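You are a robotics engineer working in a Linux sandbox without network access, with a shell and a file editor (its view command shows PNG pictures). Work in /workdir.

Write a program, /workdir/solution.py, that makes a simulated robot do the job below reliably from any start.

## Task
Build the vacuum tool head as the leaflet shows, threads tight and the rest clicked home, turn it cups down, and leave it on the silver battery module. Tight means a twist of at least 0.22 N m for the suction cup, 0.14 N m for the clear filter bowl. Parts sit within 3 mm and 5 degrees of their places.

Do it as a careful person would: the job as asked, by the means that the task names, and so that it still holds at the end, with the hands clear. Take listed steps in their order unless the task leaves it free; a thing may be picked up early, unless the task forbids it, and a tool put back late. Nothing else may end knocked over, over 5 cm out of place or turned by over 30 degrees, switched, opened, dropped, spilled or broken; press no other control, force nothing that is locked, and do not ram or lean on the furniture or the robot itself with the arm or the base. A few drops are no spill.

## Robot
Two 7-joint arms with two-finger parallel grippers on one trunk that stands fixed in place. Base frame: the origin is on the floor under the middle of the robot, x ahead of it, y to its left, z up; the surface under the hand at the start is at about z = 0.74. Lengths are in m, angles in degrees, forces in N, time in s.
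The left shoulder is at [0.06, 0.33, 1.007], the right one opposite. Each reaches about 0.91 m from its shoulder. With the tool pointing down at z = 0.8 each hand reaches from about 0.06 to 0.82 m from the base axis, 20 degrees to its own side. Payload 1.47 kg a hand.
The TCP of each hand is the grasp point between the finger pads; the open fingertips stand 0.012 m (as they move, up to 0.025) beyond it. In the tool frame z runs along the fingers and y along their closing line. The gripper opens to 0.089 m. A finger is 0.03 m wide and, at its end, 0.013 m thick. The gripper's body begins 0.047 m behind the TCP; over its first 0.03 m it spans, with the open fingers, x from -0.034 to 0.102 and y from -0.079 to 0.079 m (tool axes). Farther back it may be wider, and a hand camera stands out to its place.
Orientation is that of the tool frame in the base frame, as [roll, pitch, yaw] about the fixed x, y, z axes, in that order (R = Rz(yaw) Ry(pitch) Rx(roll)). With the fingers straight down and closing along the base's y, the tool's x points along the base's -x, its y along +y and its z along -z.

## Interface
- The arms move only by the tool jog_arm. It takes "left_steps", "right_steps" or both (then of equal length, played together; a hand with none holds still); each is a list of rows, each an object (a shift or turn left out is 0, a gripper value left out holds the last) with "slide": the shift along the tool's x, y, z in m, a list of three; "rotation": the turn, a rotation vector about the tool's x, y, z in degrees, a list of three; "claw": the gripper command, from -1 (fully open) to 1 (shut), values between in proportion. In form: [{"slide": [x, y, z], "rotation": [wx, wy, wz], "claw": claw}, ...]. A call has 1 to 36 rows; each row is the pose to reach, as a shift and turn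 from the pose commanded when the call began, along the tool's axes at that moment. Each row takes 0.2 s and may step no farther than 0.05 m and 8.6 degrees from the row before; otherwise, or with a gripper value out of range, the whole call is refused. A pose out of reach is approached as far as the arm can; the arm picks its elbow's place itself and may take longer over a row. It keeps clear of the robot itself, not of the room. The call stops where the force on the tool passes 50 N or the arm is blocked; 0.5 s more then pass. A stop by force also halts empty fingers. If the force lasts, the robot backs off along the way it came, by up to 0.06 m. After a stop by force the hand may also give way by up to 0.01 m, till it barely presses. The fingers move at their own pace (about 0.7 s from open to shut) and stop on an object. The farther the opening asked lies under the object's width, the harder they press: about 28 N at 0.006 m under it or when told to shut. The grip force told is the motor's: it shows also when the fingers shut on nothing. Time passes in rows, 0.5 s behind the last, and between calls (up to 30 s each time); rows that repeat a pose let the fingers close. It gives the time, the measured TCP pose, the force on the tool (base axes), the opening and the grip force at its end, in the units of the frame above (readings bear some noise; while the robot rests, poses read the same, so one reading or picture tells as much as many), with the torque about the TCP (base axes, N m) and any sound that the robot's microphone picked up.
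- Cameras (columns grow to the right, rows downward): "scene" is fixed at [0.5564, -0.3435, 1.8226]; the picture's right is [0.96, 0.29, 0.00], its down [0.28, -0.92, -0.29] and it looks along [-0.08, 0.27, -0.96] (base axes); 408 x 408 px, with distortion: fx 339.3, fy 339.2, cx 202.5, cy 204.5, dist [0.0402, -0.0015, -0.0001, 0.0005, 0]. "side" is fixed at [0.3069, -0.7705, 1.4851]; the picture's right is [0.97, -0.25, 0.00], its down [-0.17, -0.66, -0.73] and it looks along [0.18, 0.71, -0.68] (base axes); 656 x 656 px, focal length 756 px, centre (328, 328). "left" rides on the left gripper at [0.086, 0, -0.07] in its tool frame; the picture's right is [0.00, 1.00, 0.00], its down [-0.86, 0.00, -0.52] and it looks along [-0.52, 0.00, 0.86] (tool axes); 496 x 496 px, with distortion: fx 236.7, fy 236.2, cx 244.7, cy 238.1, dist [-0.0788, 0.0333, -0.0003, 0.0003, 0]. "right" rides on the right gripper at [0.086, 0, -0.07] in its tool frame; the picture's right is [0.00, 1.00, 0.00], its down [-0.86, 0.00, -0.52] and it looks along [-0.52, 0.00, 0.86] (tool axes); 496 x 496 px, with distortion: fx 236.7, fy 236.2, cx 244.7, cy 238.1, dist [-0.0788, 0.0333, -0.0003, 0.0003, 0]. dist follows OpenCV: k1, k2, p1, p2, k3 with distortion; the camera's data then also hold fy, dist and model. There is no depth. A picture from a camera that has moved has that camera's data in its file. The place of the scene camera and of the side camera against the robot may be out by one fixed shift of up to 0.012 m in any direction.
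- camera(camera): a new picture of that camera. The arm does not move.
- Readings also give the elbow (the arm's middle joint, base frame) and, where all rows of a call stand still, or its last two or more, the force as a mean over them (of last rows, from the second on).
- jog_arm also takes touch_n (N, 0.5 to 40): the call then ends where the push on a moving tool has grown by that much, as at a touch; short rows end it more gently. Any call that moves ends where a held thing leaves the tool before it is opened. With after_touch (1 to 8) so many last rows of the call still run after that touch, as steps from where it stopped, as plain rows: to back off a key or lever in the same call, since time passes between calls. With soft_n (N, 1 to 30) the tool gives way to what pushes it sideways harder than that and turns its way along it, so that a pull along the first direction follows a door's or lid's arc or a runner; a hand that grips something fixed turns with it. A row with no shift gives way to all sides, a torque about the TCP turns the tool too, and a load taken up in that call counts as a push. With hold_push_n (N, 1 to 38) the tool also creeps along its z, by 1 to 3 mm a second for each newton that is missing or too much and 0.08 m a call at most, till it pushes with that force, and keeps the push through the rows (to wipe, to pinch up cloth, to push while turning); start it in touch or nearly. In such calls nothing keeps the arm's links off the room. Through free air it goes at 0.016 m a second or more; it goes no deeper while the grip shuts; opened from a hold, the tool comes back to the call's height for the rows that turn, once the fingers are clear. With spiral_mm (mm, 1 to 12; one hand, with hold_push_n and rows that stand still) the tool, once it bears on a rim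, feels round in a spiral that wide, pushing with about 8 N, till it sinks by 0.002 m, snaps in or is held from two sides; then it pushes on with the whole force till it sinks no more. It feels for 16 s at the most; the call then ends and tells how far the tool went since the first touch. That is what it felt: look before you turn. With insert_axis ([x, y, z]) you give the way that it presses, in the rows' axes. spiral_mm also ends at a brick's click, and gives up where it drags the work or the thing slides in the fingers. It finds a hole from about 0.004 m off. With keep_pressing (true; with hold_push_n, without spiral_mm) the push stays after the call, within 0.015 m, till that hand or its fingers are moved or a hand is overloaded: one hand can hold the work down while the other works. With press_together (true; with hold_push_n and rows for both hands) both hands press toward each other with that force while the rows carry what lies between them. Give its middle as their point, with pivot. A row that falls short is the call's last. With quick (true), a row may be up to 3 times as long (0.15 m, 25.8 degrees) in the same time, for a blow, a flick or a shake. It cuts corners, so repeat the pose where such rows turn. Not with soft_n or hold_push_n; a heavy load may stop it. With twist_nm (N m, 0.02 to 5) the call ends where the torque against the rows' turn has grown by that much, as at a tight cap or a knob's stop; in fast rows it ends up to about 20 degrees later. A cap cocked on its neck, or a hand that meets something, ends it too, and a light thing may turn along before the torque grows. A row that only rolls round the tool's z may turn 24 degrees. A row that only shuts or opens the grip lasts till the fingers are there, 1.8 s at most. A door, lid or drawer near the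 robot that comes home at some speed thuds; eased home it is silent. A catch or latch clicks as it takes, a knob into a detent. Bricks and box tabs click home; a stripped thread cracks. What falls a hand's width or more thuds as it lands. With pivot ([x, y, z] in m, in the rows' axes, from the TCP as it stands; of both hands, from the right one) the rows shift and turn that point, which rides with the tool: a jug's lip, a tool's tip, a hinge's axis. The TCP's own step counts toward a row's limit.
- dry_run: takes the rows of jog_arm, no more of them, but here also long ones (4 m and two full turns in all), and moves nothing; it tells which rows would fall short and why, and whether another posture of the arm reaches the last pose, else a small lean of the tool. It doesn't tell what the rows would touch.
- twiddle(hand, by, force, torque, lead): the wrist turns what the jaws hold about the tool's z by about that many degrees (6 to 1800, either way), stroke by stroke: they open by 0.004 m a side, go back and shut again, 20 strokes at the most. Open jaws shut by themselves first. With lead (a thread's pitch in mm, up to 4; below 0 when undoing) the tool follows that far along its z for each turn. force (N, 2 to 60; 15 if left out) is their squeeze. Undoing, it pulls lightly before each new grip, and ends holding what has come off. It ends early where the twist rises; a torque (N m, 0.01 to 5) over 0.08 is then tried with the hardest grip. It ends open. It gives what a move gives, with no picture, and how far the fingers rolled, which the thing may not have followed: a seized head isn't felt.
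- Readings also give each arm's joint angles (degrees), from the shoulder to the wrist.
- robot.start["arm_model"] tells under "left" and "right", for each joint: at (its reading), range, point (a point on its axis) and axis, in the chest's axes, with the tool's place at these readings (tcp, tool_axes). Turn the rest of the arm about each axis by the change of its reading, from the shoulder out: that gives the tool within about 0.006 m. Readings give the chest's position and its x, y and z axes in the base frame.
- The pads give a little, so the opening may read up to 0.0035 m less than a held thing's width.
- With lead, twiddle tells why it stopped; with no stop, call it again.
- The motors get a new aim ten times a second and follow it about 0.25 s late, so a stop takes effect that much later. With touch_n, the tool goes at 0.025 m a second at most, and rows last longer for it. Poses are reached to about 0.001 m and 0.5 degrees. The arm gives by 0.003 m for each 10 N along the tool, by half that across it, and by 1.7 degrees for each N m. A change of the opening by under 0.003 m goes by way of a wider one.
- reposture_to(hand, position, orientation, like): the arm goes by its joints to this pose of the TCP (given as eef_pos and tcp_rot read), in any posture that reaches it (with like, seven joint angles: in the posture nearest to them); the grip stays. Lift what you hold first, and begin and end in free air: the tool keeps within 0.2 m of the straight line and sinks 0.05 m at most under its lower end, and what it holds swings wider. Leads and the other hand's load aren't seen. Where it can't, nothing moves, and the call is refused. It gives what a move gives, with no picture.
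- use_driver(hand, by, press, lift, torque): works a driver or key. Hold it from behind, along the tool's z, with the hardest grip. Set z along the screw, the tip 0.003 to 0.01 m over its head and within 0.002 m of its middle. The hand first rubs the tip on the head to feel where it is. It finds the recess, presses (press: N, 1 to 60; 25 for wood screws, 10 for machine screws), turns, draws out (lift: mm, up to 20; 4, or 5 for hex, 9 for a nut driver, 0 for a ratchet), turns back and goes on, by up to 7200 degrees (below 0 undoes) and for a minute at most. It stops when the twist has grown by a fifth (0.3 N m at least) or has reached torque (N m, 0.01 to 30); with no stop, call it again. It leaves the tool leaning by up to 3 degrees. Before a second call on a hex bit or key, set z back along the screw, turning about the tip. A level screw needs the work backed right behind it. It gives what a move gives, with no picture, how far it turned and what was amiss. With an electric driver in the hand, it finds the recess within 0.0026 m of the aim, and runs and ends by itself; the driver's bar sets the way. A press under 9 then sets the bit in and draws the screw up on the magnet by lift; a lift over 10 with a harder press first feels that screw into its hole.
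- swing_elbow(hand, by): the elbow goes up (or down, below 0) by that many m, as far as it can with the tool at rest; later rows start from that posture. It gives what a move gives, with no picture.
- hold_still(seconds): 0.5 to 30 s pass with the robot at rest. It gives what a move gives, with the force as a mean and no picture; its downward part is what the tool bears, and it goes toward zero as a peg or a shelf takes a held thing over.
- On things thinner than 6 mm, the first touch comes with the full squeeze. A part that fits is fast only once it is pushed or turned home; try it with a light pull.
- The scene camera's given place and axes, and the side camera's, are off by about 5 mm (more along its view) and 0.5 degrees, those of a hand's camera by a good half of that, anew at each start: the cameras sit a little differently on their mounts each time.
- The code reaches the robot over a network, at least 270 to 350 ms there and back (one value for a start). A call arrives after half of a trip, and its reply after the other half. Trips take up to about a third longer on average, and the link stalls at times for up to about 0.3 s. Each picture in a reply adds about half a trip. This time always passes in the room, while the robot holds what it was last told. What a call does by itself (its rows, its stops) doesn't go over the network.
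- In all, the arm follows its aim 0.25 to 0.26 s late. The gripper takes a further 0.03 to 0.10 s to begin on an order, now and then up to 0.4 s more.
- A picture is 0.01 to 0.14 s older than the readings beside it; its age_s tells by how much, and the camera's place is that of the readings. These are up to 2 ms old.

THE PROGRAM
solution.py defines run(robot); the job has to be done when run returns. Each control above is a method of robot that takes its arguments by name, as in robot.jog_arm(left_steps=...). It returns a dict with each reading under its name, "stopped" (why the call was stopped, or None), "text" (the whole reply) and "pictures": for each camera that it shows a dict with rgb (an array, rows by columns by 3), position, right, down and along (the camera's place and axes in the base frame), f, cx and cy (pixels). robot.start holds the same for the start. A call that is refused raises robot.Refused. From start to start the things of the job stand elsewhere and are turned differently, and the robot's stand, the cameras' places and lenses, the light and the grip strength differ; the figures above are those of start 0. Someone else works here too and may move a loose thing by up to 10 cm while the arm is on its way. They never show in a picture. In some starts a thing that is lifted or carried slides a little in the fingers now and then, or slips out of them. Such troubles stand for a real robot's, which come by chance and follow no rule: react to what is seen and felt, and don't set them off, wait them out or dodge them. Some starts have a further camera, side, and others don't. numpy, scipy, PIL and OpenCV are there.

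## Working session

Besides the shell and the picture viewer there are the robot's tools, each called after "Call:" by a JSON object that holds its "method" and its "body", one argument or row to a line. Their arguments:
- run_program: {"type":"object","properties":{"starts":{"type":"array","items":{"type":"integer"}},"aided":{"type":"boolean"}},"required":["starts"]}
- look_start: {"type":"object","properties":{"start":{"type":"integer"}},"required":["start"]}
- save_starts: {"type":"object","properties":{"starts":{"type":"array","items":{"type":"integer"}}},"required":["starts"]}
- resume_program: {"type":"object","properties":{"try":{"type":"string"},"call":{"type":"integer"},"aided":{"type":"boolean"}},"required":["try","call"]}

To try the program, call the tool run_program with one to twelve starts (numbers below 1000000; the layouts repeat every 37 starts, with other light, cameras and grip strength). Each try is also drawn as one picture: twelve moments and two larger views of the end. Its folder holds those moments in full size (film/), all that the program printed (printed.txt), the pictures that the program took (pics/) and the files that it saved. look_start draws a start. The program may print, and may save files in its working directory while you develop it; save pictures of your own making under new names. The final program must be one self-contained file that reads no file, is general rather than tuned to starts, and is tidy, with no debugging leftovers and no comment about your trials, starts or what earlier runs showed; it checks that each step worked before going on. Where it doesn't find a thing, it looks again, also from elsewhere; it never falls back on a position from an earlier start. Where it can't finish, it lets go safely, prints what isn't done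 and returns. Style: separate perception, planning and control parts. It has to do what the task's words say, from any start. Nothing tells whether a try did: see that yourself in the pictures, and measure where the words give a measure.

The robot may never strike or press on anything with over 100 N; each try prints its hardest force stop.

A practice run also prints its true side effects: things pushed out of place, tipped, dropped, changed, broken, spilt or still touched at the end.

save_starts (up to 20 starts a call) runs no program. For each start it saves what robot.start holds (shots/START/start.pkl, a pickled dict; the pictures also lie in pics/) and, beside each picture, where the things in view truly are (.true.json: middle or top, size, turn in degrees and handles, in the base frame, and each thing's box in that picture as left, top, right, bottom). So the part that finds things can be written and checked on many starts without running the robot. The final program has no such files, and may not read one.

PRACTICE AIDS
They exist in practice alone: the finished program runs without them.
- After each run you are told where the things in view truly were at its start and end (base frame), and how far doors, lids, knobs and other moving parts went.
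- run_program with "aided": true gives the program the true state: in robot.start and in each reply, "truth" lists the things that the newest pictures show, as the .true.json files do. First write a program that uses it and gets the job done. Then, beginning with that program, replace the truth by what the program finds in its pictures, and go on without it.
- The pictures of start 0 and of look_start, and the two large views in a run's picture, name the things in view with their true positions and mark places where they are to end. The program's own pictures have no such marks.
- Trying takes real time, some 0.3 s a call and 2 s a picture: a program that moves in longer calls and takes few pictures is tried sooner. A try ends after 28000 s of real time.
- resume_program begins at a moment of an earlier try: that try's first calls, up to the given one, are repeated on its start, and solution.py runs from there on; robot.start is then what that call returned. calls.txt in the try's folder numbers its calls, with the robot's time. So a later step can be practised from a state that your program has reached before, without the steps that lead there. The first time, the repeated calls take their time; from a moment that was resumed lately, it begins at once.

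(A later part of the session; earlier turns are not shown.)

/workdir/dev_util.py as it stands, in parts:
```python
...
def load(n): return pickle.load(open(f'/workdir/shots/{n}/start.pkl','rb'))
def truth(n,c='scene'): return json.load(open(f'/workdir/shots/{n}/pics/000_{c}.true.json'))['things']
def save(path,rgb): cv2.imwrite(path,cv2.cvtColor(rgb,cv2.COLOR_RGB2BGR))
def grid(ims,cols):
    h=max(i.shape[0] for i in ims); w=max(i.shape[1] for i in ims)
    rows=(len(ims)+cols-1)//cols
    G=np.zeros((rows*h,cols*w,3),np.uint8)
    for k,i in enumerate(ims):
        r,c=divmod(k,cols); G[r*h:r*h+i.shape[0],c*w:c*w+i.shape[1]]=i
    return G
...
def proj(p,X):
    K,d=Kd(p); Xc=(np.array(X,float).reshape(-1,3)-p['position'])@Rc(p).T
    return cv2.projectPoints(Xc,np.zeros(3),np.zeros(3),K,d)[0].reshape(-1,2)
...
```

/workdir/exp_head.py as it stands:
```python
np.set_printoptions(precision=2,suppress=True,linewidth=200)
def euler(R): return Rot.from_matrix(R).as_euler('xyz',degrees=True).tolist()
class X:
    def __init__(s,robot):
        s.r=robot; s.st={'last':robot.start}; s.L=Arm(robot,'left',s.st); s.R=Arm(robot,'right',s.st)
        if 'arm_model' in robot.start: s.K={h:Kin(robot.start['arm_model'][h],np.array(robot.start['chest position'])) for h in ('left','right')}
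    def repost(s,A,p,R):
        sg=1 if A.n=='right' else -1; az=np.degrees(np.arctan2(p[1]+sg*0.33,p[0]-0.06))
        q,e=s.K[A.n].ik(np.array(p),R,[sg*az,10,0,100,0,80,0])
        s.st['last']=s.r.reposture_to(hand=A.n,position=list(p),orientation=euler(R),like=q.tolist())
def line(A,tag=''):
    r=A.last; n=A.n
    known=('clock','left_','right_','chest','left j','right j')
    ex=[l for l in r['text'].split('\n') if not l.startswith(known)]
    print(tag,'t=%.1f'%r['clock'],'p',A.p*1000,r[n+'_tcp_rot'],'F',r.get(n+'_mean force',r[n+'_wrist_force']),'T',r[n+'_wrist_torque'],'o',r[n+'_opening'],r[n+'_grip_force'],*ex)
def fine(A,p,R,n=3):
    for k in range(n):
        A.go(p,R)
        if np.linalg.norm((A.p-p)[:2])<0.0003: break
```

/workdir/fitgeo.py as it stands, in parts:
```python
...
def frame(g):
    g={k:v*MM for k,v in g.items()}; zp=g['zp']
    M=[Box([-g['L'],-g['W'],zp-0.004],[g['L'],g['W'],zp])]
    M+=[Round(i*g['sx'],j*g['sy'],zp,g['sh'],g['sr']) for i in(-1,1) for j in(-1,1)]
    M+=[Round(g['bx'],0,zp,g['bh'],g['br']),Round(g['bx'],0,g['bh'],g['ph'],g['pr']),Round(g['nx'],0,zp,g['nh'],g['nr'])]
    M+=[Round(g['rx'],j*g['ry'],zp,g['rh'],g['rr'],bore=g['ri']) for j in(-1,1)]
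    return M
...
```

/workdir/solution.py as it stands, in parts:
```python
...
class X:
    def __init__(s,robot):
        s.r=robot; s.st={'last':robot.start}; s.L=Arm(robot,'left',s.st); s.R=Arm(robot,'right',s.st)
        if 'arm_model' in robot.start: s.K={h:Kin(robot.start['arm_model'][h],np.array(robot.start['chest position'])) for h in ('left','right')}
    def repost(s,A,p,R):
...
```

Call:
{"method": "resume_program", "body": {
  "try": "runs/006_start0",
  "call": 64,
  "aided": true
}}

```text
start 0: the program ran to its end; ended at 144 s after 36 calls; force stops 2, the hardest at 50 N; side effects: none; picture: runs/008_start0/film.png
truly, at the start (base frame, m): silver battery module top [0.56, -0.35, 0.837], turned -90.0 degrees; tool head frame middle [0.49, -0.02, 0.778], turned -90.0 degrees; red spacer middle [0.631, 0.162, 0.76], turned -143.0 degrees; red spacer middle [0.498, 0.241, 0.76], turned -104.0 degrees; red spacer middle [0.475, 0.125, 0.76], turned 179.0 degrees; red spacer middle [0.678, -0.097, 0.76], turned -131.0 degrees; white filter middle [0.623, -0.053, 0.752], turned 139.0 degrees; suction cup middle [0.437, 0.267, 0.758], turned -175.0 degrees; suction cup middle [0.579, 0.222, 0.758], turned -112.0 degrees; suction cup middle [0.67, 0.036, 0.758], turned -37.0 degrees; suction cup middle [0.469, 0.354, 0.758], turned -162.0 degrees; clear filter bowl middle [0.401, 0.088, 0.759], turned -24.0 degrees; yellow ejector middle [0.574, 0.307, 0.757], turned -49.0 degrees; black silencer middle [0.586, -0.153, 0.752], turned -110.0 degrees; orange tipped sensor middle [0.615, 0.114, 0.758], turned -66.0 degrees; orange tipped sensor middle [0.399, -0.004, 0.758], turned 128.0 degrees
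truly, at the end (base frame, m): silver battery module top [0.56, -0.35, 0.837], turned -90.0 degrees; tool head frame middle [0.495, -0.022, 0.778], turned -91.0 degrees; red spacer middle [0.631, 0.162, 0.76], turned -143.0 degrees; red spacer middle [0.498, 0.241, 0.76], turned -104.0 degrees; red spacer middle [0.475, 0.125, 0.76], turned 179.0 degrees; red spacer middle [0.678, -0.097, 0.76], turned -131.0 degrees; white filter middle [0.496, 0.004, 0.786], turned 141.0 degrees; suction cup middle [0.437, 0.267, 0.758], turned -175.0 degrees; suction cup middle [0.579, 0.222, 0.758], turned -112.0 degrees; suction cup middle [0.67, 0.036, 0.758], turned -37.0 degrees; suction cup middle [0.469, 0.354, 0.758], turned -162.0 degrees; clear filter bowl middle [0.401, 0.088, 0.759], turned -24.0 degrees; yellow ejector middle [0.574, 0.307, 0.757], turned -49.0 degrees; black silencer middle [0.586, -0.153, 0.752], turned -110.0 degrees; orange tipped sensor middle [0.615, 0.114, 0.758], turned -66.0 degrees; orange tipped sensor middle [0.399, -0.004, 0.758], turned 128.0 degrees
9 (left hand): the force on the tool changed by as much as was asked; the commanded pose now lies on the row's line, as far along as the tool got
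push10 t=115.5 p [490.2   6.6 822.2] [-179.9, 0.0, -29.9] F [-3.41, 2.65, 9.47] T [0.07, 0.06, -0.04] o 0.0 21.8
push20 t=117.9 p [490.8   5.8 822.2] [180.0, -0.2, -30.0] F [-5.83, 5.08, 19.02] T [0.15, 0.16, -0.01] o 0.0 21.8
push30 t=119.2 p [491.8   5.7 822.2] [-180.0, -0.4, -30.0] F [-7.98, 5.88, 23.51] T [0.01, 0.01, 0.02] o 0.0 21.6 stops so far: 1, the hardest at 50 N stopped in row 3 (left hand): the force on the tool passed its limit at 50 N (the readings are from after the stop); the commanded pose is now the measured one
push38 t=121.0 p [496.    2.5 822.3] [-180.0, -0.9, -30.0] F [-5.73, 4.67, 18.5] T [0.05, 0.0, 0.0] o 0.0 22.5 stops so far: 2, the hardest at 50 N stopped in row 5 (left hand): the force on the tool passed its limit at 50 N (the readings are from after the stop); the commanded pose is now the measured one
regrip t=126.0 p [489.1   6.5 806.6] [-180.0, -1.0, -30.0] F [-0.11, -0.02, -0.06] T [0.0, -0.04, -0.04] o 0.018 28.1 stops so far: 2, the hardest at 50 N
pull t=127.4 p [489.4   6.5 807.5] [-180.0, -1.0, -30.0] F [-0.01, 0.17, -0.09] T [0.0, -0.02, 0.02] o 0.018 27.7 stops so far: 2, the hardest at 50 N
pull t=128.8 p [489.4   6.5 808.5] [-180.0, -1.0, -30.0] F [-0.07, -0.02, 0.12] T [0.0, -0.02, 0.03] o 0.018 27.5 stops so far: 2, the hardest at 50 N
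pull t=130.2 p [489.3   6.5 809.4] [-180.0, -1.0, -30.0] F [0.24, 0.06, -0.29] T [0.0, 0.0, 0.01] o 0.018 28.2 stops so far: 2, the hardest at 50 N
pull t=131.7 p [489.4   6.6 810.2] [-180.0, -1.0, -30.0] F [0.15, 0.12, -0.04] T [0.02, 0.0, 0.03] o 0.018 27.5 stops so far: 2, the hardest at 50 N
pull t=133.1 p [489.3   6.5 811.4] [-180.0, -1.0, -30.0] F [0.04, 0.09, -0.02] T [0.01, 0.01, 0.03] o 0.018 27.8 stops so far: 2, the hardest at 50 N
pull t=134.5 p [489.3   6.7 812.4] [-180.0, -1.0, -30.0] F [0.04, 0.13, -0.1] T [-0.01, -0.01, 0.0] o 0.018 27.6 stops so far: 2, the hardest at 50 N
pull t=136.0 p [489.1   6.7 813.4] [-180.0, -1.0, -30.0] F [-0.47, -0.23, -0.23] T [0.0, 0.02, -0.03] o 0.018 28.3 stops so far: 2, the hardest at 50 N
pull t=137.5 p [489.2   6.8 814.4] [-180.0, -1.0, -30.0] F [0.03, -0.11, -0.06] T [0.01, -0.01, 0.0] o 0.018 28.2 stops so far: 2, the hardest at 50 N
pull t=138.9 p [489.7   6.8 815.8] [179.9, -1.0, -30.1] F [-0.33, -0.18, 0.05] T [-0.03, 0.03, 0.03] o 0.018 27.8 stops so far: 2, the hardest at 50 N
```

```bash
cd /workdir; head -14 runs/008_start0/printed.txt | cut -c1-220
```

```text
start t=89.1 p [489.9   6.9 806.6] [180.0, 0.0, -30.0] F [-5.17, 3.37, 14.86] T [0.07, 0.15, 0.04] o 0.018 27.3
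relax t=90.5 p [489.8   6.9 806.6] [180.0, 0.0, -30.0] F [-0.59, -0.13, 3.71] T [-0.04, 0.0, -0.01] o 0.018 28.1
pull t=91.9 p [489.9   6.9 806.7] [180.0, 0.1, -30.0] F [-0.86, 0.36, 2.74] T [0.01, 0.0, 0.02] o 0.018 28.2
pull t=93.3 p [489.5   7.4 806.7] [-180.0, 0.2, -30.0] F [-0.3, -0.06, 1.32] T [0.0, 0.01, 0.04] o 0.018 28.2
pull t=94.8 p [489.5   7.2 807.8] [-180.0, 0.2, -30.0] F [0.13, -0.17, -0.2] T [0.02, 0.06, 0.0] o 0.018 28.3
pull t=96.2 p [489.6   7.2 808.7] [-180.0, 0.2, -30.0] F [-0.08, -0.02, 0.0] T [0.03, 0.02, -0.03] o 0.018 27.7
pull t=97.6 p [489.5   7.1 809.7] [-180.0, 0.2, -30.0] F [-0.1, -0.05, 0.12] T [-0.04, -0.03, -0.01] o 0.018 28.0
pull t=99.1 p [489.7   7.1 810.7] [-180.0, 0.2, -30.0] F [-0.05, -0.05, -0.05] T [-0.01, 0.0, -0.01] o 0.018 27.3
pull t=100.5 p [489.6   6.9 811.6] [-180.0, 0.2, -30.0] F [0.12, -0.2, -0.11] T [0.03, 0.01, -0.03] o 0.018 27.7
pull t=101.9 p [489.5   7.1 812.6] [-180.0, 0.2, -30.0] F [0.25, 0.15, -0.46] T [0.02, 0.0, -0.01] o 0.018 27.9
pull t=103.4 p [489.4   7.1 813.6] [-180.0, 0.2, -30.0] F [-0.06, 0.18, 0.16] T [0.02, 0.03, 0.0] o 0.018 27.5
touch t=106.6 p [489.8   7.  806.5] [-180.0, 0.2, -30.0] F [-0.2, 0.3, 1.0] T [-0.01, 0.03, 0.0] o 0.018 27.5 stopped in row 12 (left hand): the force on the tool changed by as much as was asked; the commanded pose now l
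stopped in row 12 (left hand): the force on the tool changed by as much as was asked; the commanded pose now lies on the row's line, as far along as the tool got
open t=107.9 p [489.9   6.9 806.4] [-180.0, 0.2, -30.0] F [0.08, -0.15, 0.29] T [0.01, -0.06, 0.02] o 0.0357 0.1
```

```bash
cd /workdir
cat > colstat.py <<'E'
from geo import *; from dev_util import *
np.set_printoptions(precision=2,suppress=True,linewidth=200)
st={}; tabs=[]
for n in range(37):
    s=load(n)
    for c in ('left','right'):
        p=s['pictures'][c]; im=p['rgb'].astype(np.float32); r,g,b=im.transpose(2,0,1)
        teal=(g>1.2*r)&(b>1.1*r)&(g>30)&(b<1.4*g); tab=np.median(im[teal],0); tabs.append(np.r_[tab,np.median(im[440:480,200:300].reshape(-1,3),0)])
        for t in truth(n,c):
            if 'box' not in t or 'frame' in t['name']: continue
            l,tp,rr,bt=t['box']; 
            if bt>270: continue
            X=np.array(t['centre']); 
            u=int(round((l+rr)/2-.5)); v=int(round((tp+bt)/2-.5))
            st.setdefault(t['name'],[]).append((cv2.resize(im[max(v-12,0):v+12,max(u-12,0):u+12]/tab*[70,105,105],(48,48)),im[v-1:v+2,u-1:u+2].mean((0,1))/tab))
tabs=np.array(tabs); print(np.percentile(tabs,[0,10,50,90,100],axis=0)); print(np.percentile(np.c_[tabs[:,1]/tabs[:,0],tabs[:,2]/tabs[:,1],tabs[:,4]/tabs[:,3],tabs[:,5]/tabs[:,4]],[0,10,50,90,100],axis=0))
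ims=[]
for k,v in st.items():
    a=np.array([x[1] for x in v]); print(k,len(a),np.percentile(a,[10,50,90],axis=0).ravel())
    ims+=[v[i][0].clip(0,255).astype(np.uint8) for i in np.linspace(0,len(v)-1,30).astype(int)]
save('v/a.png',grid(ims,30))
ims=[]
for n in (1,9,10,20,26,29,33,36):
    s=load(n); p=s['pictures']['scene']; gx=np.arange(1.05,0.2,-0.003); gy=np.arange(0.7,-0.65,-0.003)
    X=np.stack(np.broadcast_arrays(gx[:,None],gy[None,:],0.74),-1); uv=proj(p,X).reshape(*X.shape[:2],2).astype(np.float32)
    ims.append(cv2.remap(p['rgb'],uv[...,0],uv[...,1],cv2.INTER_CUBIC))
save('v/b.png',grid(ims,4))
E
python3 colstat.py
```

```text
[[ 61.   86.   87.   94.   94.   89. ]
 [ 69.   96.3  92.3 113.3 109.3 103.3]
 [ 78.5 109.5 111.  131.5 125.  117.5]
 [ 96.4 130.7 132.7 165.7 158.7 151.1]
 [116.  160.  162.  203.  198.  190. ]]
[[1.25 0.9  0.86 0.86]
 [1.33 0.95 0.92 0.89]
 [1.39 1.   0.96 0.95]
 [1.45 1.06 1.   1.01]
 [1.51 1.08 1.05 1.06]]
red spacer 209 [nan nan nan nan nan nan nan nan nan]
suction cup 145 [nan nan nan nan nan nan nan nan nan]
clear filter bowl 34 [0.66 0.61 0.84 0.77 0.73 0.99 0.88 0.81 1.08]
yellow ejector 36 [1.73 1.06 0.23 2.02 1.25 0.33 2.34 1.45 0.41]
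black silencer 52 [0.35 0.26 0.26 0.45 0.32 0.32 0.58 0.41 0.41]
orange tipped sensor 73 [1.26 0.48 0.21 1.55 0.57 0.29 2.21 0.79 0.42]
white filter 57 [1.41 1.01 0.95 1.89 1.33 1.26 2.15 1.53 1.45]/workdir/colstat.py:15: RuntimeWarning: Mean of empty slice.
  st.setdefault(t['name'],[]).append((cv2.resize(im[max(v-12,0):v+12,max(u-12,0):u+12]/tab*[70,105,105],(48,48)),im[v-1:v+2,u-1:u+2].mean((0,1))/tab))
numpy/_core/_methods.py:136: RuntimeWarning: invalid value encountered in divide
  ret = um.true_divide(
```

View /workdir/v/a.png

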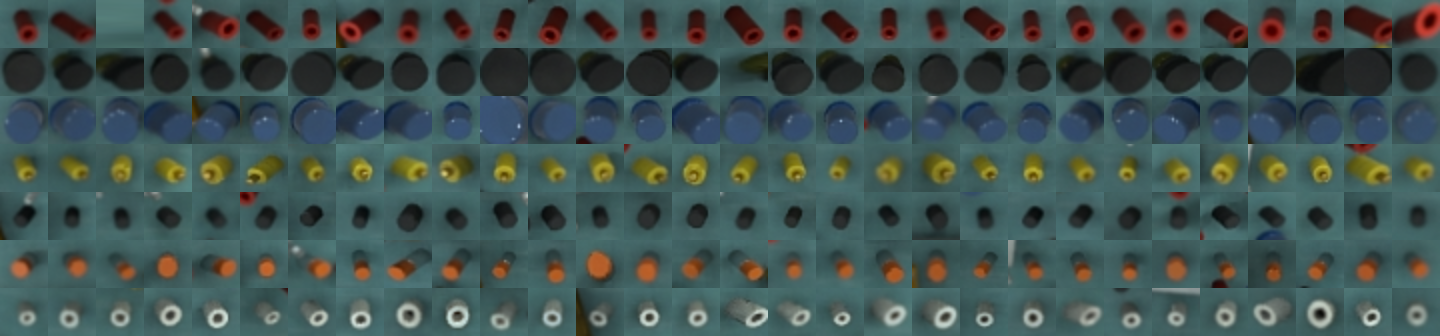

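View /workdir/v/b.png

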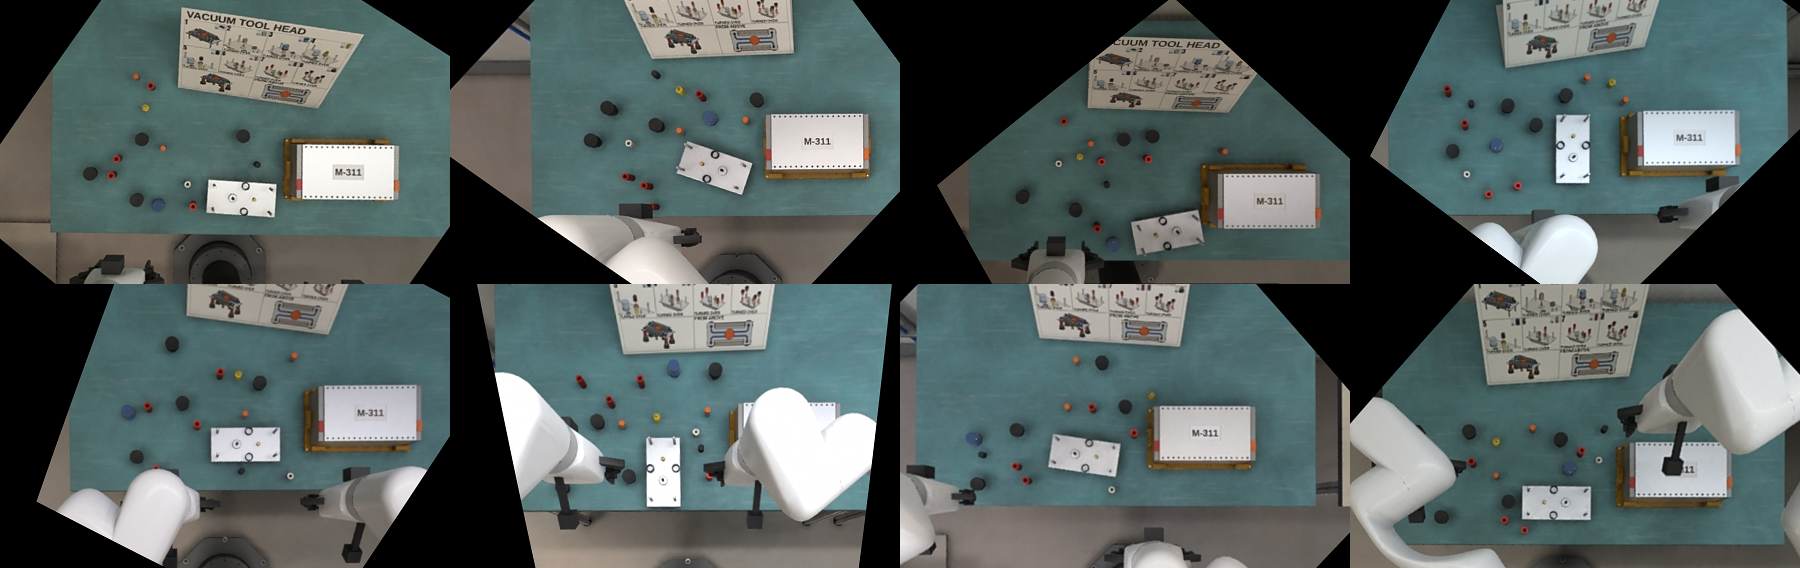

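```bash
mkdir -p /workdir/src; cd /workdir/src; cat > a_geometry.py <<'E'
"""Builds the vacuum tool head from its loose parts and sets it, cups down, on the battery module.

Sections: geometry, what the things look like, perception, planning, control, and the job itself.
Lengths are in metres and angles in degrees; model dimensions are written in millimetres.
"""
from dataclasses import dataclass, field

import cv2
import numpy as np
from scipy.spatial.transform import Rotation

MM = 1e-3
BENCH_Z = 0.74
UP = np.array([0.0, 0.0, 1.0])


class Trouble(Exception):
    """The job cannot go on."""


# ======================================================================================
# Geometry
# ======================================================================================

def turn(axis, degrees):
    return Rotation.from_euler(axis, degrees, degrees=True).as_matrix()


def heading(vector):
    return float(np.degrees(np.arctan2(vector[1], vector[0])))


def wrap(degrees):
    return (degrees + 180.0) % 360.0 - 180.0


def unit(vectors):
    return vectors / (np.linalg.norm(vectors, axis=-1, keepdims=True) + 1e-12)


def apart(a, b):
    """Horizontal distance between two points."""
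    return float(np.hypot(a[0] - b[0], a[1] - b[1]))


class Pose:
    """A rigid placement: position p and rotation matrix R."""

    def __init__(self, p=(0, 0, 0), R=None):
        self.p = np.array(p, float)
        self.R = np.eye(3) if R is None else np.array(R, float)

    def __matmul__(self, other):
        return Pose(self.R @ other.p + self.p, self.R @ other.R)

    def __call__(self, points):
        return np.asarray(points, float) @ self.R.T + self.p

    def inverse(self):
        return Pose(-self.R.T @ self.p, self.R.T)

    def shifted(self, offset):
        return Pose(self.p + offset, self.R)

    def varied(self, change):
        """This pose shifted by change[:3] and turned about its origin by the vector change[3:] (rad)."""
        return Pose(self.p + change[:3], Rotation.from_rotvec(change[3:]).as_matrix() @ self.R)

    def change_to(self, other):
        return np.r_[other.p - self.p, Rotation.from_matrix(other.R @ self.R.T).as_rotvec()]

    @property
    def yaw(self):
        return heading(self.R[:, 0])


def tool_pose(position, yaw, tilt=0.0):
    """Fingers down, hand camera toward yaw; a tilt swings the fingers toward the camera's side."""
    return Pose(position, turn("z", yaw) @ turn("y", -tilt) @ np.diag([1.0, -1.0, -1.0]))


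class Round:
    """A cylinder or cone with its axis along z. Dimensions in millimetres."""

    def __init__(self, z0, z1, r0, r1=None, at=(0, 0), colours=(), rims=(0, 1)):
        self.z0, self.z1, self.r0 = z0 * MM, z1 * MM, r0 * MM
        self.r1 = self.r0 if r1 is None else r1 * MM
        self.centre = np.array(at, float) * MM
        self.colours, self.rims = colours, rims
        self.slope = (self.r1 - self.r0) / (self.z1 - self.z0)

    def surface(self, angle, share):
        z = share * (self.z1 - self.z0)
        radius = self.r0 + self.slope * z
        return np.c_[self.centre[0] + radius * np.cos(angle), self.centre[1] + radius * np.sin(angle), self.z0 + z]

    def corners(self):
        angle = np.tile(np.linspace(0, 2 * np.pi, 20, endpoint=False), 2)
        return self.surface(angle, np.repeat([0.0, 1.0], 20))

    def edges(self, eye, step):
        """Points on the rims and on the outline seen from eye, with the edge's direction at each."""
        points, ways = [np.zeros((0, 3))], [np.zeros((0, 3))]
        for end in self.rims:
            angle = np.linspace(0, 2 * np.pi, max(8, int(2 * np.pi * self.r1 / step)), endpoint=False)
            points.append(self.surface(angle, np.full(len(angle), float(end))))
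            ways.append(np.c_[-np.sin(angle), np.cos(angle), 0 * angle])
        toward = eye[:2] - self.centre
        cosine = (self.r0 + self.slope * (eye[2] - self.z0)) / (np.hypot(*toward) + 1e-9)
        if abs(cosine) < 1:
            count = max(1, int((self.z1 - self.z0) / step))
            angle = np.radians(heading(toward)) + np.repeat([-1, 1], count) * np.arccos(cosine)
            points.append(self.surface(angle, np.tile((np.arange(count) + 0.5) / count, 2)))
            ways.append(unit(np.c_[self.slope * np.cos(angle), self.slope * np.sin(angle), np.ones(2 * count)]))
        return np.concatenate(points), np.concatenate(ways)

    def hides(self, eye, points, margin):
        """Which sight lines from the points to the eye cross this solid, grown by the margin."""
        sight = eye - points
        rise = np.where(np.abs(sight[:, 2]) < 1e-9, 1e-9, sight[:, 2])
        ends = np.sort([(self.z0 - margin - points[:, 2]) / rise, (self.z1 + margin - points[:, 2]) / rise], axis=0)
        first, last = np.maximum(ends[0], 0), np.minimum(ends[1], 1)
        radius = self.r0 + margin + self.slope * (points[:, 2] - self.z0)
        offset = points[:, :2] - self.centre
        a = (sight[:, :2] ** 2).sum(1) - (self.slope * rise) ** 2
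        b = (offset * sight[:, :2]).sum(1) - radius * self.slope * rise
        c = (offset ** 2).sum(1) - radius ** 2
        t = np.stack([first, last, np.clip(-b / np.where(a == 0, 1e-12, a), first, last)])
        return (first < last) & ((a * t * t + 2 * b * t + c).min(0) < 0)

    def distance(self, points):
        radial = np.linalg.norm(points[:, :2] - self.centre, axis=1) - max(self.r0, self.r1)
        axial = np.maximum(self.z0 - points[:, 2], points[:, 2] - self.z1)
        return signed_length(np.c_[radial, axial])


class Block:
    """A box along the axes. Dimensions in millimetres; if outlined, its top's edges are used in fits."""

    def __init__(self, low, high, outlined=False):
        self.low, self.high = np.minimum(low, high) * MM, np.maximum(low, high) * MM
        self.outlined, self.colours = outlined, ()

    def corners(self):
        return self.filled(np.inf)

    def filled(self, step):
        axes = [np.linspace(a, b, 2 + int((b - a) / step)) for a, b in zip(self.low, self.high)]
        return np.stack(np.meshgrid(*axes), -1).reshape(-1, 3)

    def edges(self, eye, step):
        points, ways = [np.zeros((0, 3))], [np.zeros((0, 3))]
        for axis in (0, 1) if self.outlined else ():
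            along = np.arange(self.low[axis] + step, self.high[axis], 1.5 * step)
            for side in (self.low, self.high):
                line = np.tile([side[0], side[1], self.high[2]], (len(along), 1))
                line[:, axis] = along
                points.append(line)
                ways.append(np.tile(np.eye(3)[axis], (len(along), 1)))
        return np.concatenate(points), np.concatenate(ways)

    def hides(self, eye, points, margin):
        sight = eye - points
        sight = np.where(np.abs(sight) < 1e-9, 1e-9, sight)
        a, b = (self.low - margin - points) / sight, (self.high + margin - points) / sight
        return np.maximum(np.minimum(a, b).max(1), 0) < np.minimum(np.maximum(a, b).min(1), 1)

    def distance(self, points):
        return signed_length(np.maximum(self.low - points, points - self.high))


def signed_length(excess):
    return np.linalg.norm(np.maximum(excess, 0), axis=1) + np.minimum(excess.max(1), 0)


@dataclass
class Body:
    """Solids at a pose."""
    solids: list
    pose: Pose

    def hides(self, eye, points, margin):
        back = self.pose.inverse()
        eye, points = back(eye), back(points)
        return np.any([solid.hides(eye, points, margin) for solid in self.solids], axis=0)

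    def distance(self, points):
        points = self.pose.inverse()(points)
        return np.min([solid.distance(points) for solid in self.solids], axis=0)


E
cat > b_models.py <<'E'
# ======================================================================================
# What the things look like
# ======================================================================================

OTHER, BENCH, BLACK, GREY, WHITE, RED, ORANGE, YELLOW, BLUE, UNSEEN = range(10)


@dataclass(eq=False)
class Kind:
    """A kind of part, standing on z = 0 the way it goes onto the turned-over frame."""
    name: str
    colour: int         # the colour that it is found by
    solids: list
    height: float
    width: float        # where the fingers hold it
    grip: float         # height of the fingertips over its foot when it is held
    torque: float = 0   # the least twist of a tight thread; 0 if it is not screwed
    clicks: bool = False

    @property
    def radius(self):
        return max(max(solid.r0, solid.r1) for solid in self.solids)


FILTER = Kind("white filter", WHITE, [Round(0, 23.3, 9.2, colours=(WHITE, GREY))], 0.024, 0.018, 0.006)
BOWL = Kind("clear filter bowl", BLUE,
            [Round(0, 8, 16.8, colours=(BLUE,)), Round(8, 36.6, 16.3, colours=(BLUE,), rims=(1,))],
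            0.038, 0.032, 0.014, torque=0.14)
EJECTOR = Kind("yellow ejector", YELLOW,
               [Round(0, 24.6, 9.5, colours=(YELLOW,)), Round(24.6, 34.2, 3.7)], 0.035, 0.019, 0.006, clicks=True)
SILENCER = Kind("black silencer", BLACK, [Round(0, 22.3, 8.85, colours=(BLACK,))], 0.024, 0.018, 0.005, clicks=True)
SENSOR = Kind("orange tipped sensor", ORANGE,
              [Round(0, 22.2, 7.8, rims=(0,)), Round(22.2, 34.9, 7.8, colours=(ORANGE,))],
              0.036, 0.016, 0.016, clicks=True)
SPACER = Kind("red spacer", RED, [Round(0, 39.6, 9.8, colours=(RED,))], 0.040, 0.020, 0.018)
CUP = Kind("suction cup", BLACK,
           [Round(0, 13, 12.1, rims=(0,)), Round(13, 18, 13.7, 18.2, colours=(BLACK,), rims=(1,)),
            Round(18, 23.3, 18.2, 16.8, colours=(BLACK,), rims=()),
            Round(23.3, 35.6, 16.8, 20, colours=(BLACK,), rims=(1,))],
           0.036, 0.040, 0.014, torque=0.22)

# The frame lies turned over: z = 0 is the bench and x runs from the filter's end to the ejector's.
STUDS = [(x, y) for x in (-82, 82) for y in (-34, 34)]
RINGS = [(9, -37), (9, 37)]
FRAME = ([Block((-99.5, -48.4, 20), (99.5, 48.4, 26.4), outlined=True), Block((-68, -45, 0), (68, 45, 20)),
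          Round(26.4, 32.1, 11.3, at=(-26, 0)), Round(32.1, 46.5, 3.7, at=(-26, 0)), Round(26.4, 37.8, 4.8, at=(36, 0))]
         + [Round(26.4, 37, 11.3, at=at) for at in RINGS] + [Round(26.4, 74.6, 3.8, at=at) for at in STUDS])

MODULE_HEIGHT = 0.097
MODULE = [Block((-125, -75, 0), (125, 75, 97), outlined=True), Block((-140, -75, 0), (140, 75, 94)),
          Block((-158, -92, 0), (158, 92, 30))]


@dataclass(eq=False)
class Seat:
    """A place on the frame: where the part's foot ends, and the height at which it first meets its mate."""
    kind: Kind
    at: tuple
    home: float
    mouth: float

    @property
    def pose(self):
        return Pose(np.array([*self.at, self.home]) * MM)


def leaflet_steps():
    """The seats in the leaflet's order."""
    return ([Seat(FILTER, (-26, 0), 34, 48), Seat(BOWL, (-26, 0), 26, 34), Seat(EJECTOR, (36, 0), 26, 39),
             Seat(SILENCER, (36, 0), 52, 61)] + [Seat(SENSOR, at, 26, 38) for at in RINGS]
            + [Seat(SPACER, at, 26, 76) for at in STUDS] + [Seat(CUP, at, 66, 76) for at in STUDS])


FULL_OPENING = 0.089
FINGER_HALF_WIDTH = 0.015


def fingertip(opening):
    """How far the fingertips stand beyond the TCP; they swing on links 55 mm long."""
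    return 0.025 - 0.055 + np.sqrt(0.055 ** 2 - (opening / 2 - 0.0085) ** 2)


def gripper_solids(opening):
    """Fingers and links, then palm, wrist and camera, in the tool frame."""
    gap, tip = opening / 2 / MM, fingertip(opening) / MM
    solids = []
    for side in (-1, 1):
        solids += [Block((-15.5, side * gap, tip - 42), (15.5, side * (gap + 13), tip)),
                   Block((-15.5, side * gap, -50), (15.5, side * (gap + 27), tip - 36))]
    span = max(gap + 35, 58)
    return solids + [Block((-20, -span, -90), (20, span, -47)), Block((-36, -48, -170), (36, 48, -47)),
                     Block((-78, -25, -170), (-36, 25, -100)), Block((64, -24, -100), (110, 24, -47))]


E
cat > c_perception.py <<'E'
# ======================================================================================
# Perception
# ======================================================================================

BENCH_RGB = np.array([70.0, 105.0, 105.0])
CAMERA_IN_TOOL = Pose((0.086, 0, -0.07), np.array([[0, 1, 0], [-0.8564, 0, -0.5163], [-0.5163, 0, 0.8564]]).T)


def bench_colour(rgb):
    """The bench's colour in this picture, which sets the white balance; None if little of it shows."""
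    pixels = rgb[::2, ::2].reshape(-1, 3).astype(np.float32)
    r, g, b = pixels.T
    teal = (g > 1.18 * r) & (b > 1.1 * r) & (b < 1.2 * g) & (g > 35)
    if teal.sum() < 800:
        return None
    pixels = pixels[teal]
    return np.median(pixels[pixels[:, 1] >= np.percentile(pixels[:, 1], 30)], axis=0)


def colour_labels(balanced):
    r, g, b = cv2.GaussianBlur(balanced, (0, 0), 0.7).transpose(2, 0, 1) + 6
    redness, blueness = r / g, b / g
    plain = (blueness > 0.8) & (blueness < 1.16) & (redness < 1.25)
    rules = [((redness > 1.6) & (blueness > 0.76) & (r > 45), RED),
             ((redness > 1.4) & (blueness <= 0.76) & (r > 70), ORANGE),
             ((redness > 0.85) & (redness <= 1.4) & (blueness < 0.68) & (g > 60), YELLOW),
             ((blueness >= 1.16) & (redness < 1.0) & (b > 55), BLUE),
             ((g < 48) | (plain & (redness > 0.8) & (g < 84)), BLACK),
             (plain & (redness <= 0.8), BENCH),
             (plain & (g > 125), WHITE),
             (plain, GREY)]
    return np.select([rule for rule, _ in rules], [label for _, label in rules], OTHER).astype(np.uint8)


class View:
    """A picture with its camera. A hand camera's true place is its stated one times its mount."""

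    def __init__(self, picture, mount, balance, opening=None):
        self.mount = mount
        axes = np.array([picture["right"], picture["down"], picture["along"]]).T
        self.stated = Pose(picture["position"], Rotation.from_matrix(axes).as_matrix())
        self.focal = np.array([picture["f"], picture.get("fy", picture["f"])])
        self.centre = np.array([picture["cx"], picture["cy"]])
        self.distortion = np.array(picture.get("dist", np.zeros(5)), float)
        self.image = (picture["rgb"] * (BENCH_RGB / balance)).astype(np.float32)
        self.labels = colour_labels(self.image)
        self.tool = self.gripper = None
        if opening is not None:
            self.tool = self.stated @ CAMERA_IN_TOOL.inverse()
            self.gripper = Body(gripper_solids(opening)[:6], self.tool)

    @property
    def pose(self):
        return self.stated @ self.mount.pose

    def lens(self, seen):
        """Pixels of points given in the camera's frame."""
        flat = np.clip(seen[..., :2] / np.maximum(seen[..., 2:], 1e-3), -3, 3)
        x, y = flat[..., 0], flat[..., 1]
        r = x * x + y * y
        k1, k2, p1, p2, k3 = self.distortion
        radial = 1 + r * (k1 + r * (k2 + r * k3))
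        bent = np.stack([x * radial + 2 * p1 * x * y + p2 * (r + 2 * x * x),
                         y * radial + p1 * (r + 2 * y * y) + 2 * p2 * x * y], -1)
        return bent * self.focal + self.centre

    def project(self, points):
        return self.lens(self.pose.inverse()(points))

    def on_level(self, pixel, z):
        """The point at height z that a pixel shows; None if its ray does not go down."""
        flat = (np.array(pixel, float) - self.centre) / self.focal
        flat = cv2.undistortPoints(flat.reshape(1, 1, 2), np.eye(3), self.distortion).ravel()
        pose = self.pose
        ray = pose.R @ np.r_[flat, 1]
        return pose.p + ray * (z - pose.p[2]) / ray[2] if ray[2] < -0.2 else None

    def inside(self, pixels, border=0):
        size = np.array(self.labels.shape[::-1])
        return ((pixels >= border) & (pixels <= size - 1 - border)).all(-1)

    def shows(self, points, blockers=(), margin=MM):
        """Which points are in the picture and hidden neither by the hand nor by the blockers."""
        free, eye = self.inside(self.project(points), 4), self.pose.p
        for body in [self.gripper, *blockers] if self.gripper else blockers:
            free[free] = ~body.hides(eye, points[free], margin)
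        return free

    def labels_at(self, points):
        pixels = np.rint(self.project(points)).astype(int)
        within = self.inside(pixels)
        found = np.full(within.shape, UNSEEN, np.uint8)
        found[within] = self.labels[pixels[within][:, 1], pixels[within][:, 0]]
        return found

    def paint(self, canvas, body, grow=0, by_solid=False):
        """Draws the body's solids on a canvas of the picture's size, the far ones first."""
        eye = self.pose.p
        outlines = [body.pose(solid.corners()) for solid in body.solids]
        for index in np.argsort([-np.linalg.norm(points.mean(0) - eye) for points in outlines]):
            hull = cv2.convexHull(np.rint(self.project(outlines[index]) * 16).astype(np.int32))
            cv2.fillConvexPoly(canvas, hull, int(index) + 1 if by_solid else 1, shift=4)
            if grow:
                cv2.polylines(canvas, [hull], True, 1, thickness=2 * grow, shift=4)
        return canvas

    def masked_labels(self, blockers):
        """The colour labels, with what the hand and the blockers cover marked as unseen."""
        covered = np.zeros_like(self.labels)
        for body in [self.gripper, *blockers] if self.gripper else blockers:
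            self.paint(covered, body, grow=2)
        return np.where(covered > 0, UNSEEN, self.labels)


@dataclass
class Mount:
    """How a camera sits off its stated place, in its own frame."""
    pose: Pose = field(default_factory=Pose)


# -------------------------------------------------------------------- fitting models to edges

def visible_edges(view, bodies, blockers, step):
    """The edges of the bodies that the view should show, as points and directions in the base frame."""
    eye = view.pose.p
    points, ways = [], []
    for body in bodies:
        local_eye = body.pose.inverse()(eye)
        for solid in body.solids:
            some_points, some_ways = solid.edges(local_eye, step)
            points.append(body.pose(some_points))
            ways.append(some_ways @ body.pose.R.T)
    points, ways = np.concatenate(points), np.concatenate(ways)
    keep = view.shows(points, blockers)
    for body in bodies:
        keep[keep] = ~body.hides(eye, points[keep], -0.2 * MM)
    return points[keep], ways[keep]


def find_edges(view, points, ways, reach):
    """Searches across each model edge for the picture's edge: its pixel, the normal, and a weight."""
    pixels = view.project(points)
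    along = unit(view.project(points + ways * 0.2 * MM) - pixels)
    normal = np.c_[along[:, 1], -along[:, 0]]
    offsets = np.arange(-reach - 1, reach + 1.01, 0.25)
    line = pixels[:, None] + normal[:, None] * offsets[None, :, None]
    profile = sum(cv2.remap(view.image, (line + along[:, None] * k).astype(np.float32), None, cv2.INTER_CUBIC,
                            borderMode=cv2.BORDER_REPLICATE) for k in (-1, 0, 1)) / 3
    slope, offsets = np.linalg.norm(profile[:, 4:] - profile[:, :-4], axis=2), offsets[2:-2]
    before, here, after = slope[:, :-2], slope[:, 1:-1], slope[:, 2:]
    peaks = here * ((here >= before) & (here > after))
    best = np.arange(len(points)), (peaks * np.exp(-(offsets[1:-1] / reach) ** 2)).argmax(1)
    bend = np.minimum(before[best] - 2 * here[best] + after[best], -1e-6)
    offset = offsets[1:-1][best[1]] + 0.25 * np.clip(0.5 * (before[best] - after[best]) / bend, -1, 1)
    return pixels + normal * offset[:, None], normal, np.clip((peaks[best] - 4) / 14, 0, 1)


@dataclass
class Fit:
    pose: Pose
    support: float      # the share of the model's visible edge that the pictures bear out
    count: int          # how many edge points were in view
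    mount: Pose = None


SLIDING = np.diag([0.03, 0.03, 0, 0, 0, 0])[:2]
PLANAR = np.diag([0.03, 0.03, 0, 0, 0, 0.3])[[0, 1, 5]]
MOUNT_PLAY = np.diag([0.004, 0.004, 0.008, 0.006, 0.006, 0.006])


def fit_model(views, bodies_at, start, freedom, reaches, blockers=(), step=2 * MM, free_mount=False):
    """Moves a model till its edges lie on those of the pictures.

    bodies_at gives the model's bodies at a pose. Each row of freedom is a change of pose by one
    standard deviation. reaches are the search widths in pixels, one for each round. With free_mount
    the mount that the views share is fitted too, and is left as fitted.
    """
    mount = views[0].mount
    first_mount, split = mount.pose, len(freedom)
    x = np.zeros(split + 6 * free_mount)

    def poses(x):
        return start.varied(x[:split] @ freedom), first_mount.varied(x[split:] @ MOUNT_PLAY) if free_mount else None

    def misses(x):
        pose, mounted = poses(x)
        return np.concatenate([
            ((view.lens(((view.stated @ (mounted or view.mount.pose)).inverse() @ pose)(points)) - pixels) * normal).sum(1)
            for view, points, pixels, normal, _ in edges])

    for reach in reaches:
        pose, edges = poses(x)[0], []
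        for view in views:
            points, ways = visible_edges(view, bodies_at(pose), blockers, step)
            if len(points):
                edges.append((view, pose.inverse()(points), *find_edges(view, points, ways, reach)))
        if not edges:
            return Fit(start, 0.0, 0)
        strength = np.concatenate([edge[4] for edge in edges])
        miss = misses(x)
        slopes = np.array([(misses(x + 1e-4 * axis) - miss) / 1e-4 for axis in np.eye(len(x))]).T
        change = np.zeros(len(x))
        for scale in (reach / 2, reach / 3, reach / 4, reach / 4):
            weight = strength / (1 + ((miss + slopes @ change) / scale) ** 2) ** 2
            change = -np.linalg.solve(slopes.T @ (slopes * weight[:, None]) + np.eye(len(x)),
                                      slopes.T @ (miss * weight) + x)
        x = x + change
        if free_mount:
            mount.pose = poses(x)[1]
    support = float(np.mean((np.abs(misses(x)) < 0.8) * np.minimum(2 * strength, 1)))
    return Fit(poses(x)[0], support, len(strength))


# -------------------------------------------------------------------- the frame and the module

class Grid:
    """Square cells over the part of the room that the arms work in."""
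    CELL = 0.003
    LOW, HIGH = np.array([0.2, -0.7]), np.array([1.05, 0.75])

    @classmethod
    def points(cls, z):
        x, y = (np.arange(low, high, cls.CELL) for low, high in zip(cls.LOW, cls.HIGH))
        return np.stack(np.broadcast_arrays(x[:, None], y[None, :], z), -1)

    @classmethod
    def labels(cls, view, z):
        """The view's colour labels laid on the level z."""
        pixels = view.project(cls.points(z)).astype(np.float32)
        return cv2.remap(view.masked_labels(()), pixels, None, cv2.INTER_NEAREST, borderValue=UNSEEN)


def find_rectangles(views, z, half_size, band, count):
    """Likely poses of a pale rectangle at height z with bare bench in a band around it."""
    laid = np.array([Grid.labels(view, z) for view in views])
    seen = np.maximum((laid != UNSEEN).sum(0), 1)
    bench = ((laid == BENCH).sum(0) / seen).astype(np.float32)
    pale = (np.isin(laid, (GREY, WHITE)).sum(0) / seen).astype(np.float32)
    radius = int((np.hypot(*half_size) + band[1]) / Grid.CELL) + 1
    offsets = np.stack(np.mgrid[-radius:radius + 1, -radius:radius + 1], -1) * Grid.CELL
    yaws, scores = np.arange(0, 180, 4), []
    for yaw in yaws:
        beyond = (np.abs(offsets @ turn("z", yaw)[:2, :2]) - half_size).max(-1)
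        within, around = (beyond < 0).astype(np.float32), ((beyond > band[0]) & (beyond < band[1])).astype(np.float32)
        scores.append(cv2.filter2D(pale - bench, -1, within / within.sum(), borderType=cv2.BORDER_CONSTANT)
                      + cv2.filter2D(bench - pale / 2, -1, around / around.sum(), borderType=cv2.BORDER_CONSTANT))
    best, best_yaw = np.max(scores, axis=0), yaws[np.argmax(scores, axis=0)]
    places, found = Grid.points(BENCH_Z), []
    for _ in range(count):
        cell = np.unravel_index(best.argmax(), best.shape)
        found.append(Pose(places[cell], turn("z", best_yaw[cell])))
        best[np.linalg.norm(places - places[cell], axis=-1) < 0.06] = -np.inf
    return found


def search_frame(views, frame_at):
    """The frame's pose from wide views, or None."""
    fits = [fit_model(views, frame_at, Pose(guess.p, guess.R @ turn("z", flip)), PLANAR, (6, 4, 3, 2), step=3 * MM)
            for guess in find_rectangles(views, BENCH_Z + 0.026, (0.1, 0.049), (0.003, 0.02), 3) for flip in (0, 180)]

    def merit(fit):
        dark = [solid.surface(np.arange(12) * np.pi / 6, np.full(12, 0.7)) for solid in FRAME[5:7]]
        labels = np.concatenate([view.labels_at(fit.pose(np.concatenate(dark))) for view in views])
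        return fit.support + 0.3 * np.mean(labels == BLACK) if fit.count > 80 else 0

    best = max(fits, key=merit)
    return best.pose if merit(best) > 0.4 else None


def search_module(views):
    """The battery module's pose from wide views, or None."""
    fits = [fit_model(views, lambda pose: [Body(MODULE, pose)], guess, PLANAR, (8, 5, 3, 2), step=3 * MM)
            for guess in find_rectangles(views, BENCH_Z + MODULE_HEIGHT, (0.125, 0.075), (0.004, 0.05), 2)]
    best = max(fits, key=lambda fit: fit.support * (fit.count > 80))
    return best.pose if best.support > 0.35 else None


def calibrate(views, frame_at, frame_pose):
    """Fits a hand camera's mount and the frame's pose together, from views around the frame."""
    return fit_model(views, frame_at, frame_pose, PLANAR, (12, 9, 6, 4, 3, 2, 1.5, 1.5), free_mount=True)


# -------------------------------------------------------------------- loose parts

@dataclass(eq=False)
class Part:
    kind: Kind
    pose: Pose
    score: float = 1.0

    @property
    def body(self):
        return Body(self.kind.solids, self.pose)

    @property
    def middle(self):
        return self.pose(UP * self.kind.height / 2)

    @property
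    def upright(self):
        return self.pose.R[2, 2] > 0.95


def resting_pose(kind, place, lean, yaw):
    """The part with its middle over the place, its axis leaning from upright toward the yaw."""
    R = turn("z", yaw) @ turn("y", lean)
    lowest = min((solid.corners() @ R.T)[:, 2].min() for solid in kind.solids)
    return Pose(np.r_[place[:2] - R[:2, 2] * kind.height / 2, BENCH_Z - lowest], R)


def colour_match(view, labels, part):
    """How well the part's colours and outline agree with the labels; None if it is mostly unseen."""
    if not view.inside(view.project(part.middle), 3):
        return None
    drawn = view.paint(np.zeros_like(labels), part.body, by_solid=True)
    left, top, width, height = cv2.boundingRect(drawn)
    pad = 3 + max(width, height) // 5
    window = np.s_[max(top - pad, 0):top + height + pad, max(left - pad, 0):left + width + pad]
    drawn, labels = drawn[window], labels[window]
    depth = cv2.distanceTransform((drawn > 0).astype(np.uint8), cv2.DIST_L2, 3)
    beyond = cv2.distanceTransform((drawn == 0).astype(np.uint8), cv2.DIST_L2, 3)
    seen = labels != UNSEEN
    coloured, right = np.zeros_like(seen), np.zeros_like(seen)
    for index, solid in enumerate(part.kind.solids):
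        if solid.colours:
            coloured |= (drawn == index + 1) & (depth > 1.5)
            right |= (drawn == index + 1) & np.isin(labels, solid.colours)
    around = (beyond > 1) & (beyond < pad) & seen
    if (coloured & seen).sum() < max(6, 0.6 * coloured.sum()) or around.sum() < 10:
        return None
    spill = np.mean(labels[around] == part.kind.colour)
    bench = np.mean(labels[around] == BENCH)
    return right[coloured & seen].mean() * max(1 - 1.5 * spill, 0) * min(1, 0.3 + 2 * bench)


class PartFinder:
    """Finds loose parts in a set of views, leaving out what the blockers cover."""

    def __init__(self, views, blockers):
        self.views, self.blockers = views, blockers
        self.labels = [view.masked_labels(blockers) for view in views]

    def score(self, part):
        matches = [colour_match(view, labels, part) for view, labels in zip(self.views, self.labels)]
        matches = sorted((match for match in matches if match is not None), reverse=True)
        if not matches:
            return 0.0
        return float(np.mean(matches[:max(2, len(matches) - 1)])) * (0.9 if len(matches) == 1 < len(self.views) else 1)

    def refine(self, part, reaches=(4, 2.5, 1.5)):
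        freedom = SLIDING if abs(part.pose.R[2, 2]) > 0.95 else PLANAR
        views = [view for view in self.views if view.inside(view.project(part.middle), 3)]
        if not views:
            return Part(part.kind, part.pose, 0.0)
        fit = fit_model(views, lambda pose: [Body(part.kind.solids, pose)], part.pose, freedom, reaches,
                        self.blockers, step=1.5 * MM)
        fitted = Part(part.kind, fit.pose)
        fitted.score = self.score(fitted) * min(1, 0.5 + fit.support)
        return fitted

    def patches(self, kind):
        """The views and centre pixels of the patches that have the kind's colour and about its size."""
        for view, labels in zip(self.views, self.labels):
            mask = cv2.morphologyEx((labels == kind.colour).astype(np.uint8), cv2.MORPH_OPEN, np.ones((2, 2)))
            _, _, stats, centres = cv2.connectedComponentsWithStats(mask)
            for area, centre in zip(stats[1:, cv2.CC_STAT_AREA], centres[1:]):
                place = view.on_level(centre, BENCH_Z + kind.height / 2)
                if place is None or (place[:2] < Grid.LOW).any() or (place[:2] > Grid.HIGH).any():
                    continue
                disc = np.pi * (kind.radius * view.focal[0] / np.linalg.norm(place - view.pose.p)) ** 2
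                if 0.35 * disc < area < 10 * disc:
                    yield view, centre

    def guesses(self, kind, view, pixel, fallen):
        """Resting poses of the kind that put its colour at the pixel."""
        coloured = [solid for solid in kind.solids if kind.colour in solid.colours]
        patch = UP * (coloured[0].z0 + coloured[-1].z1) / 2
        stances = [(0, 0)] + ([(180, 0)] + [(90, yaw) for yaw in range(0, 360, 20)] if fallen else [])
        for lean, yaw in stances:
            pose = resting_pose(kind, np.zeros(2), lean, yaw)
            yield Part(kind, pose.shifted(view.on_level(pixel, pose(patch)[2]) - pose(patch)))

    def find(self, kind, fallen=False, least=0.55):
        """All parts of the kind, the surest first; with fallen, also those lying or upside down."""
        found = []
        for view, pixel in self.patches(kind):
            guesses = list(self.guesses(kind, view, pixel, fallen))
            if any(apart(guesses[0].middle, part.middle) < 0.008 for part in found):
                continue
            for guess in guesses:
                guess.score = self.score(guess)
            fallen_ones = sorted(guesses[1:], key=lambda guess: -guess.score)[:3]
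            fitted = [self.refine(guess) for guess in guesses[:1] + fallen_ones if guess.score > 0.2]
            if fitted:
                found.append(max(fitted, key=lambda part: part.score + 0.03 * part.upright))
        return distinct([part for part in found if part.score > least])


def distinct(parts):
    """Of parts that claim the same place, keeps the surest."""
    kept = []
    for part in sorted(parts, key=lambda part: -part.score):
        if all(apart(part.middle, other.middle) > 0.8 * (part.kind.radius + other.kind.radius) for other in kept):
            kept.append(part)
    return kept


E
cd ..; cat > build.sh <<'E'
#!/bin/bash
# build.sh [extra file]: concatenates src into solution.py
cd /workdir; cat src/[a-f]_*.py > core.py; cat core.py $1 > solution.py
E
chmod +x build.sh; ./build.sh; cat > t_survey.py <<'E'
import sys,time; from core import *; import dev_util as D
PAL=np.array([[255,0,255],[0,110,110],[0,0,0],[128,128,128],[255,255,255],[255,0,0],[255,140,0],[255,255,0],[0,0,255],[60,0,60]],np.uint8)
fa=lambda p:[Body(FRAME,p)]
if __name__=='__main__':
  ims=[]
  for n in (0,9,20,10):
    s=D.load(n); v=View(s['pictures']['left'],Mount(),bench_colour(s['pictures']['left']['rgb']),0.089); ims+=[PAL[v.masked_labels([])][:400]]
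  for k in (0,6,13,22):
    p=D.pk('runs/005_start0/v%02d.pkl'%k); v=View(p,Mount(),bench_colour(p['rgb']),0.089); ims+=[PAL[v.masked_labels([])][:400]]
  D.save('v/a.png',D.grid(ims,4))
  for n in range(37):
    s=D.load(n); T=D.truth(n); t0=time.time()
    V=[View(s['pictures'][c],Mount(),bench_colour(s['pictures'][c]['rgb']),0.089) for c in ('left','right')]
    out=[]
    for vs in ([V[0]],[V[1]],V):
        f=search_frame(vs,fa); m=search_module(vs)
        out.append('F none' if f is None else 'F %4.1f %4.0f'%(apart(f.p,T[1]['centre'])*1e3,wrap(f.yaw-T[1]['yaw'])))
        out.append('M none' if m is None else 'M %4.1f %3.0f'%(apart(m.p,T[0]['top'])*1e3,wrap(2*(m.yaw-90))/2))
    print(n,' | '.join(out),'%.1f'%(time.time()-t0))
E
python3 t_survey.py
```

```text
Still running in the background as job /tmp/bash_jobs.1000/a74458387ae6 (pid 1600).
```

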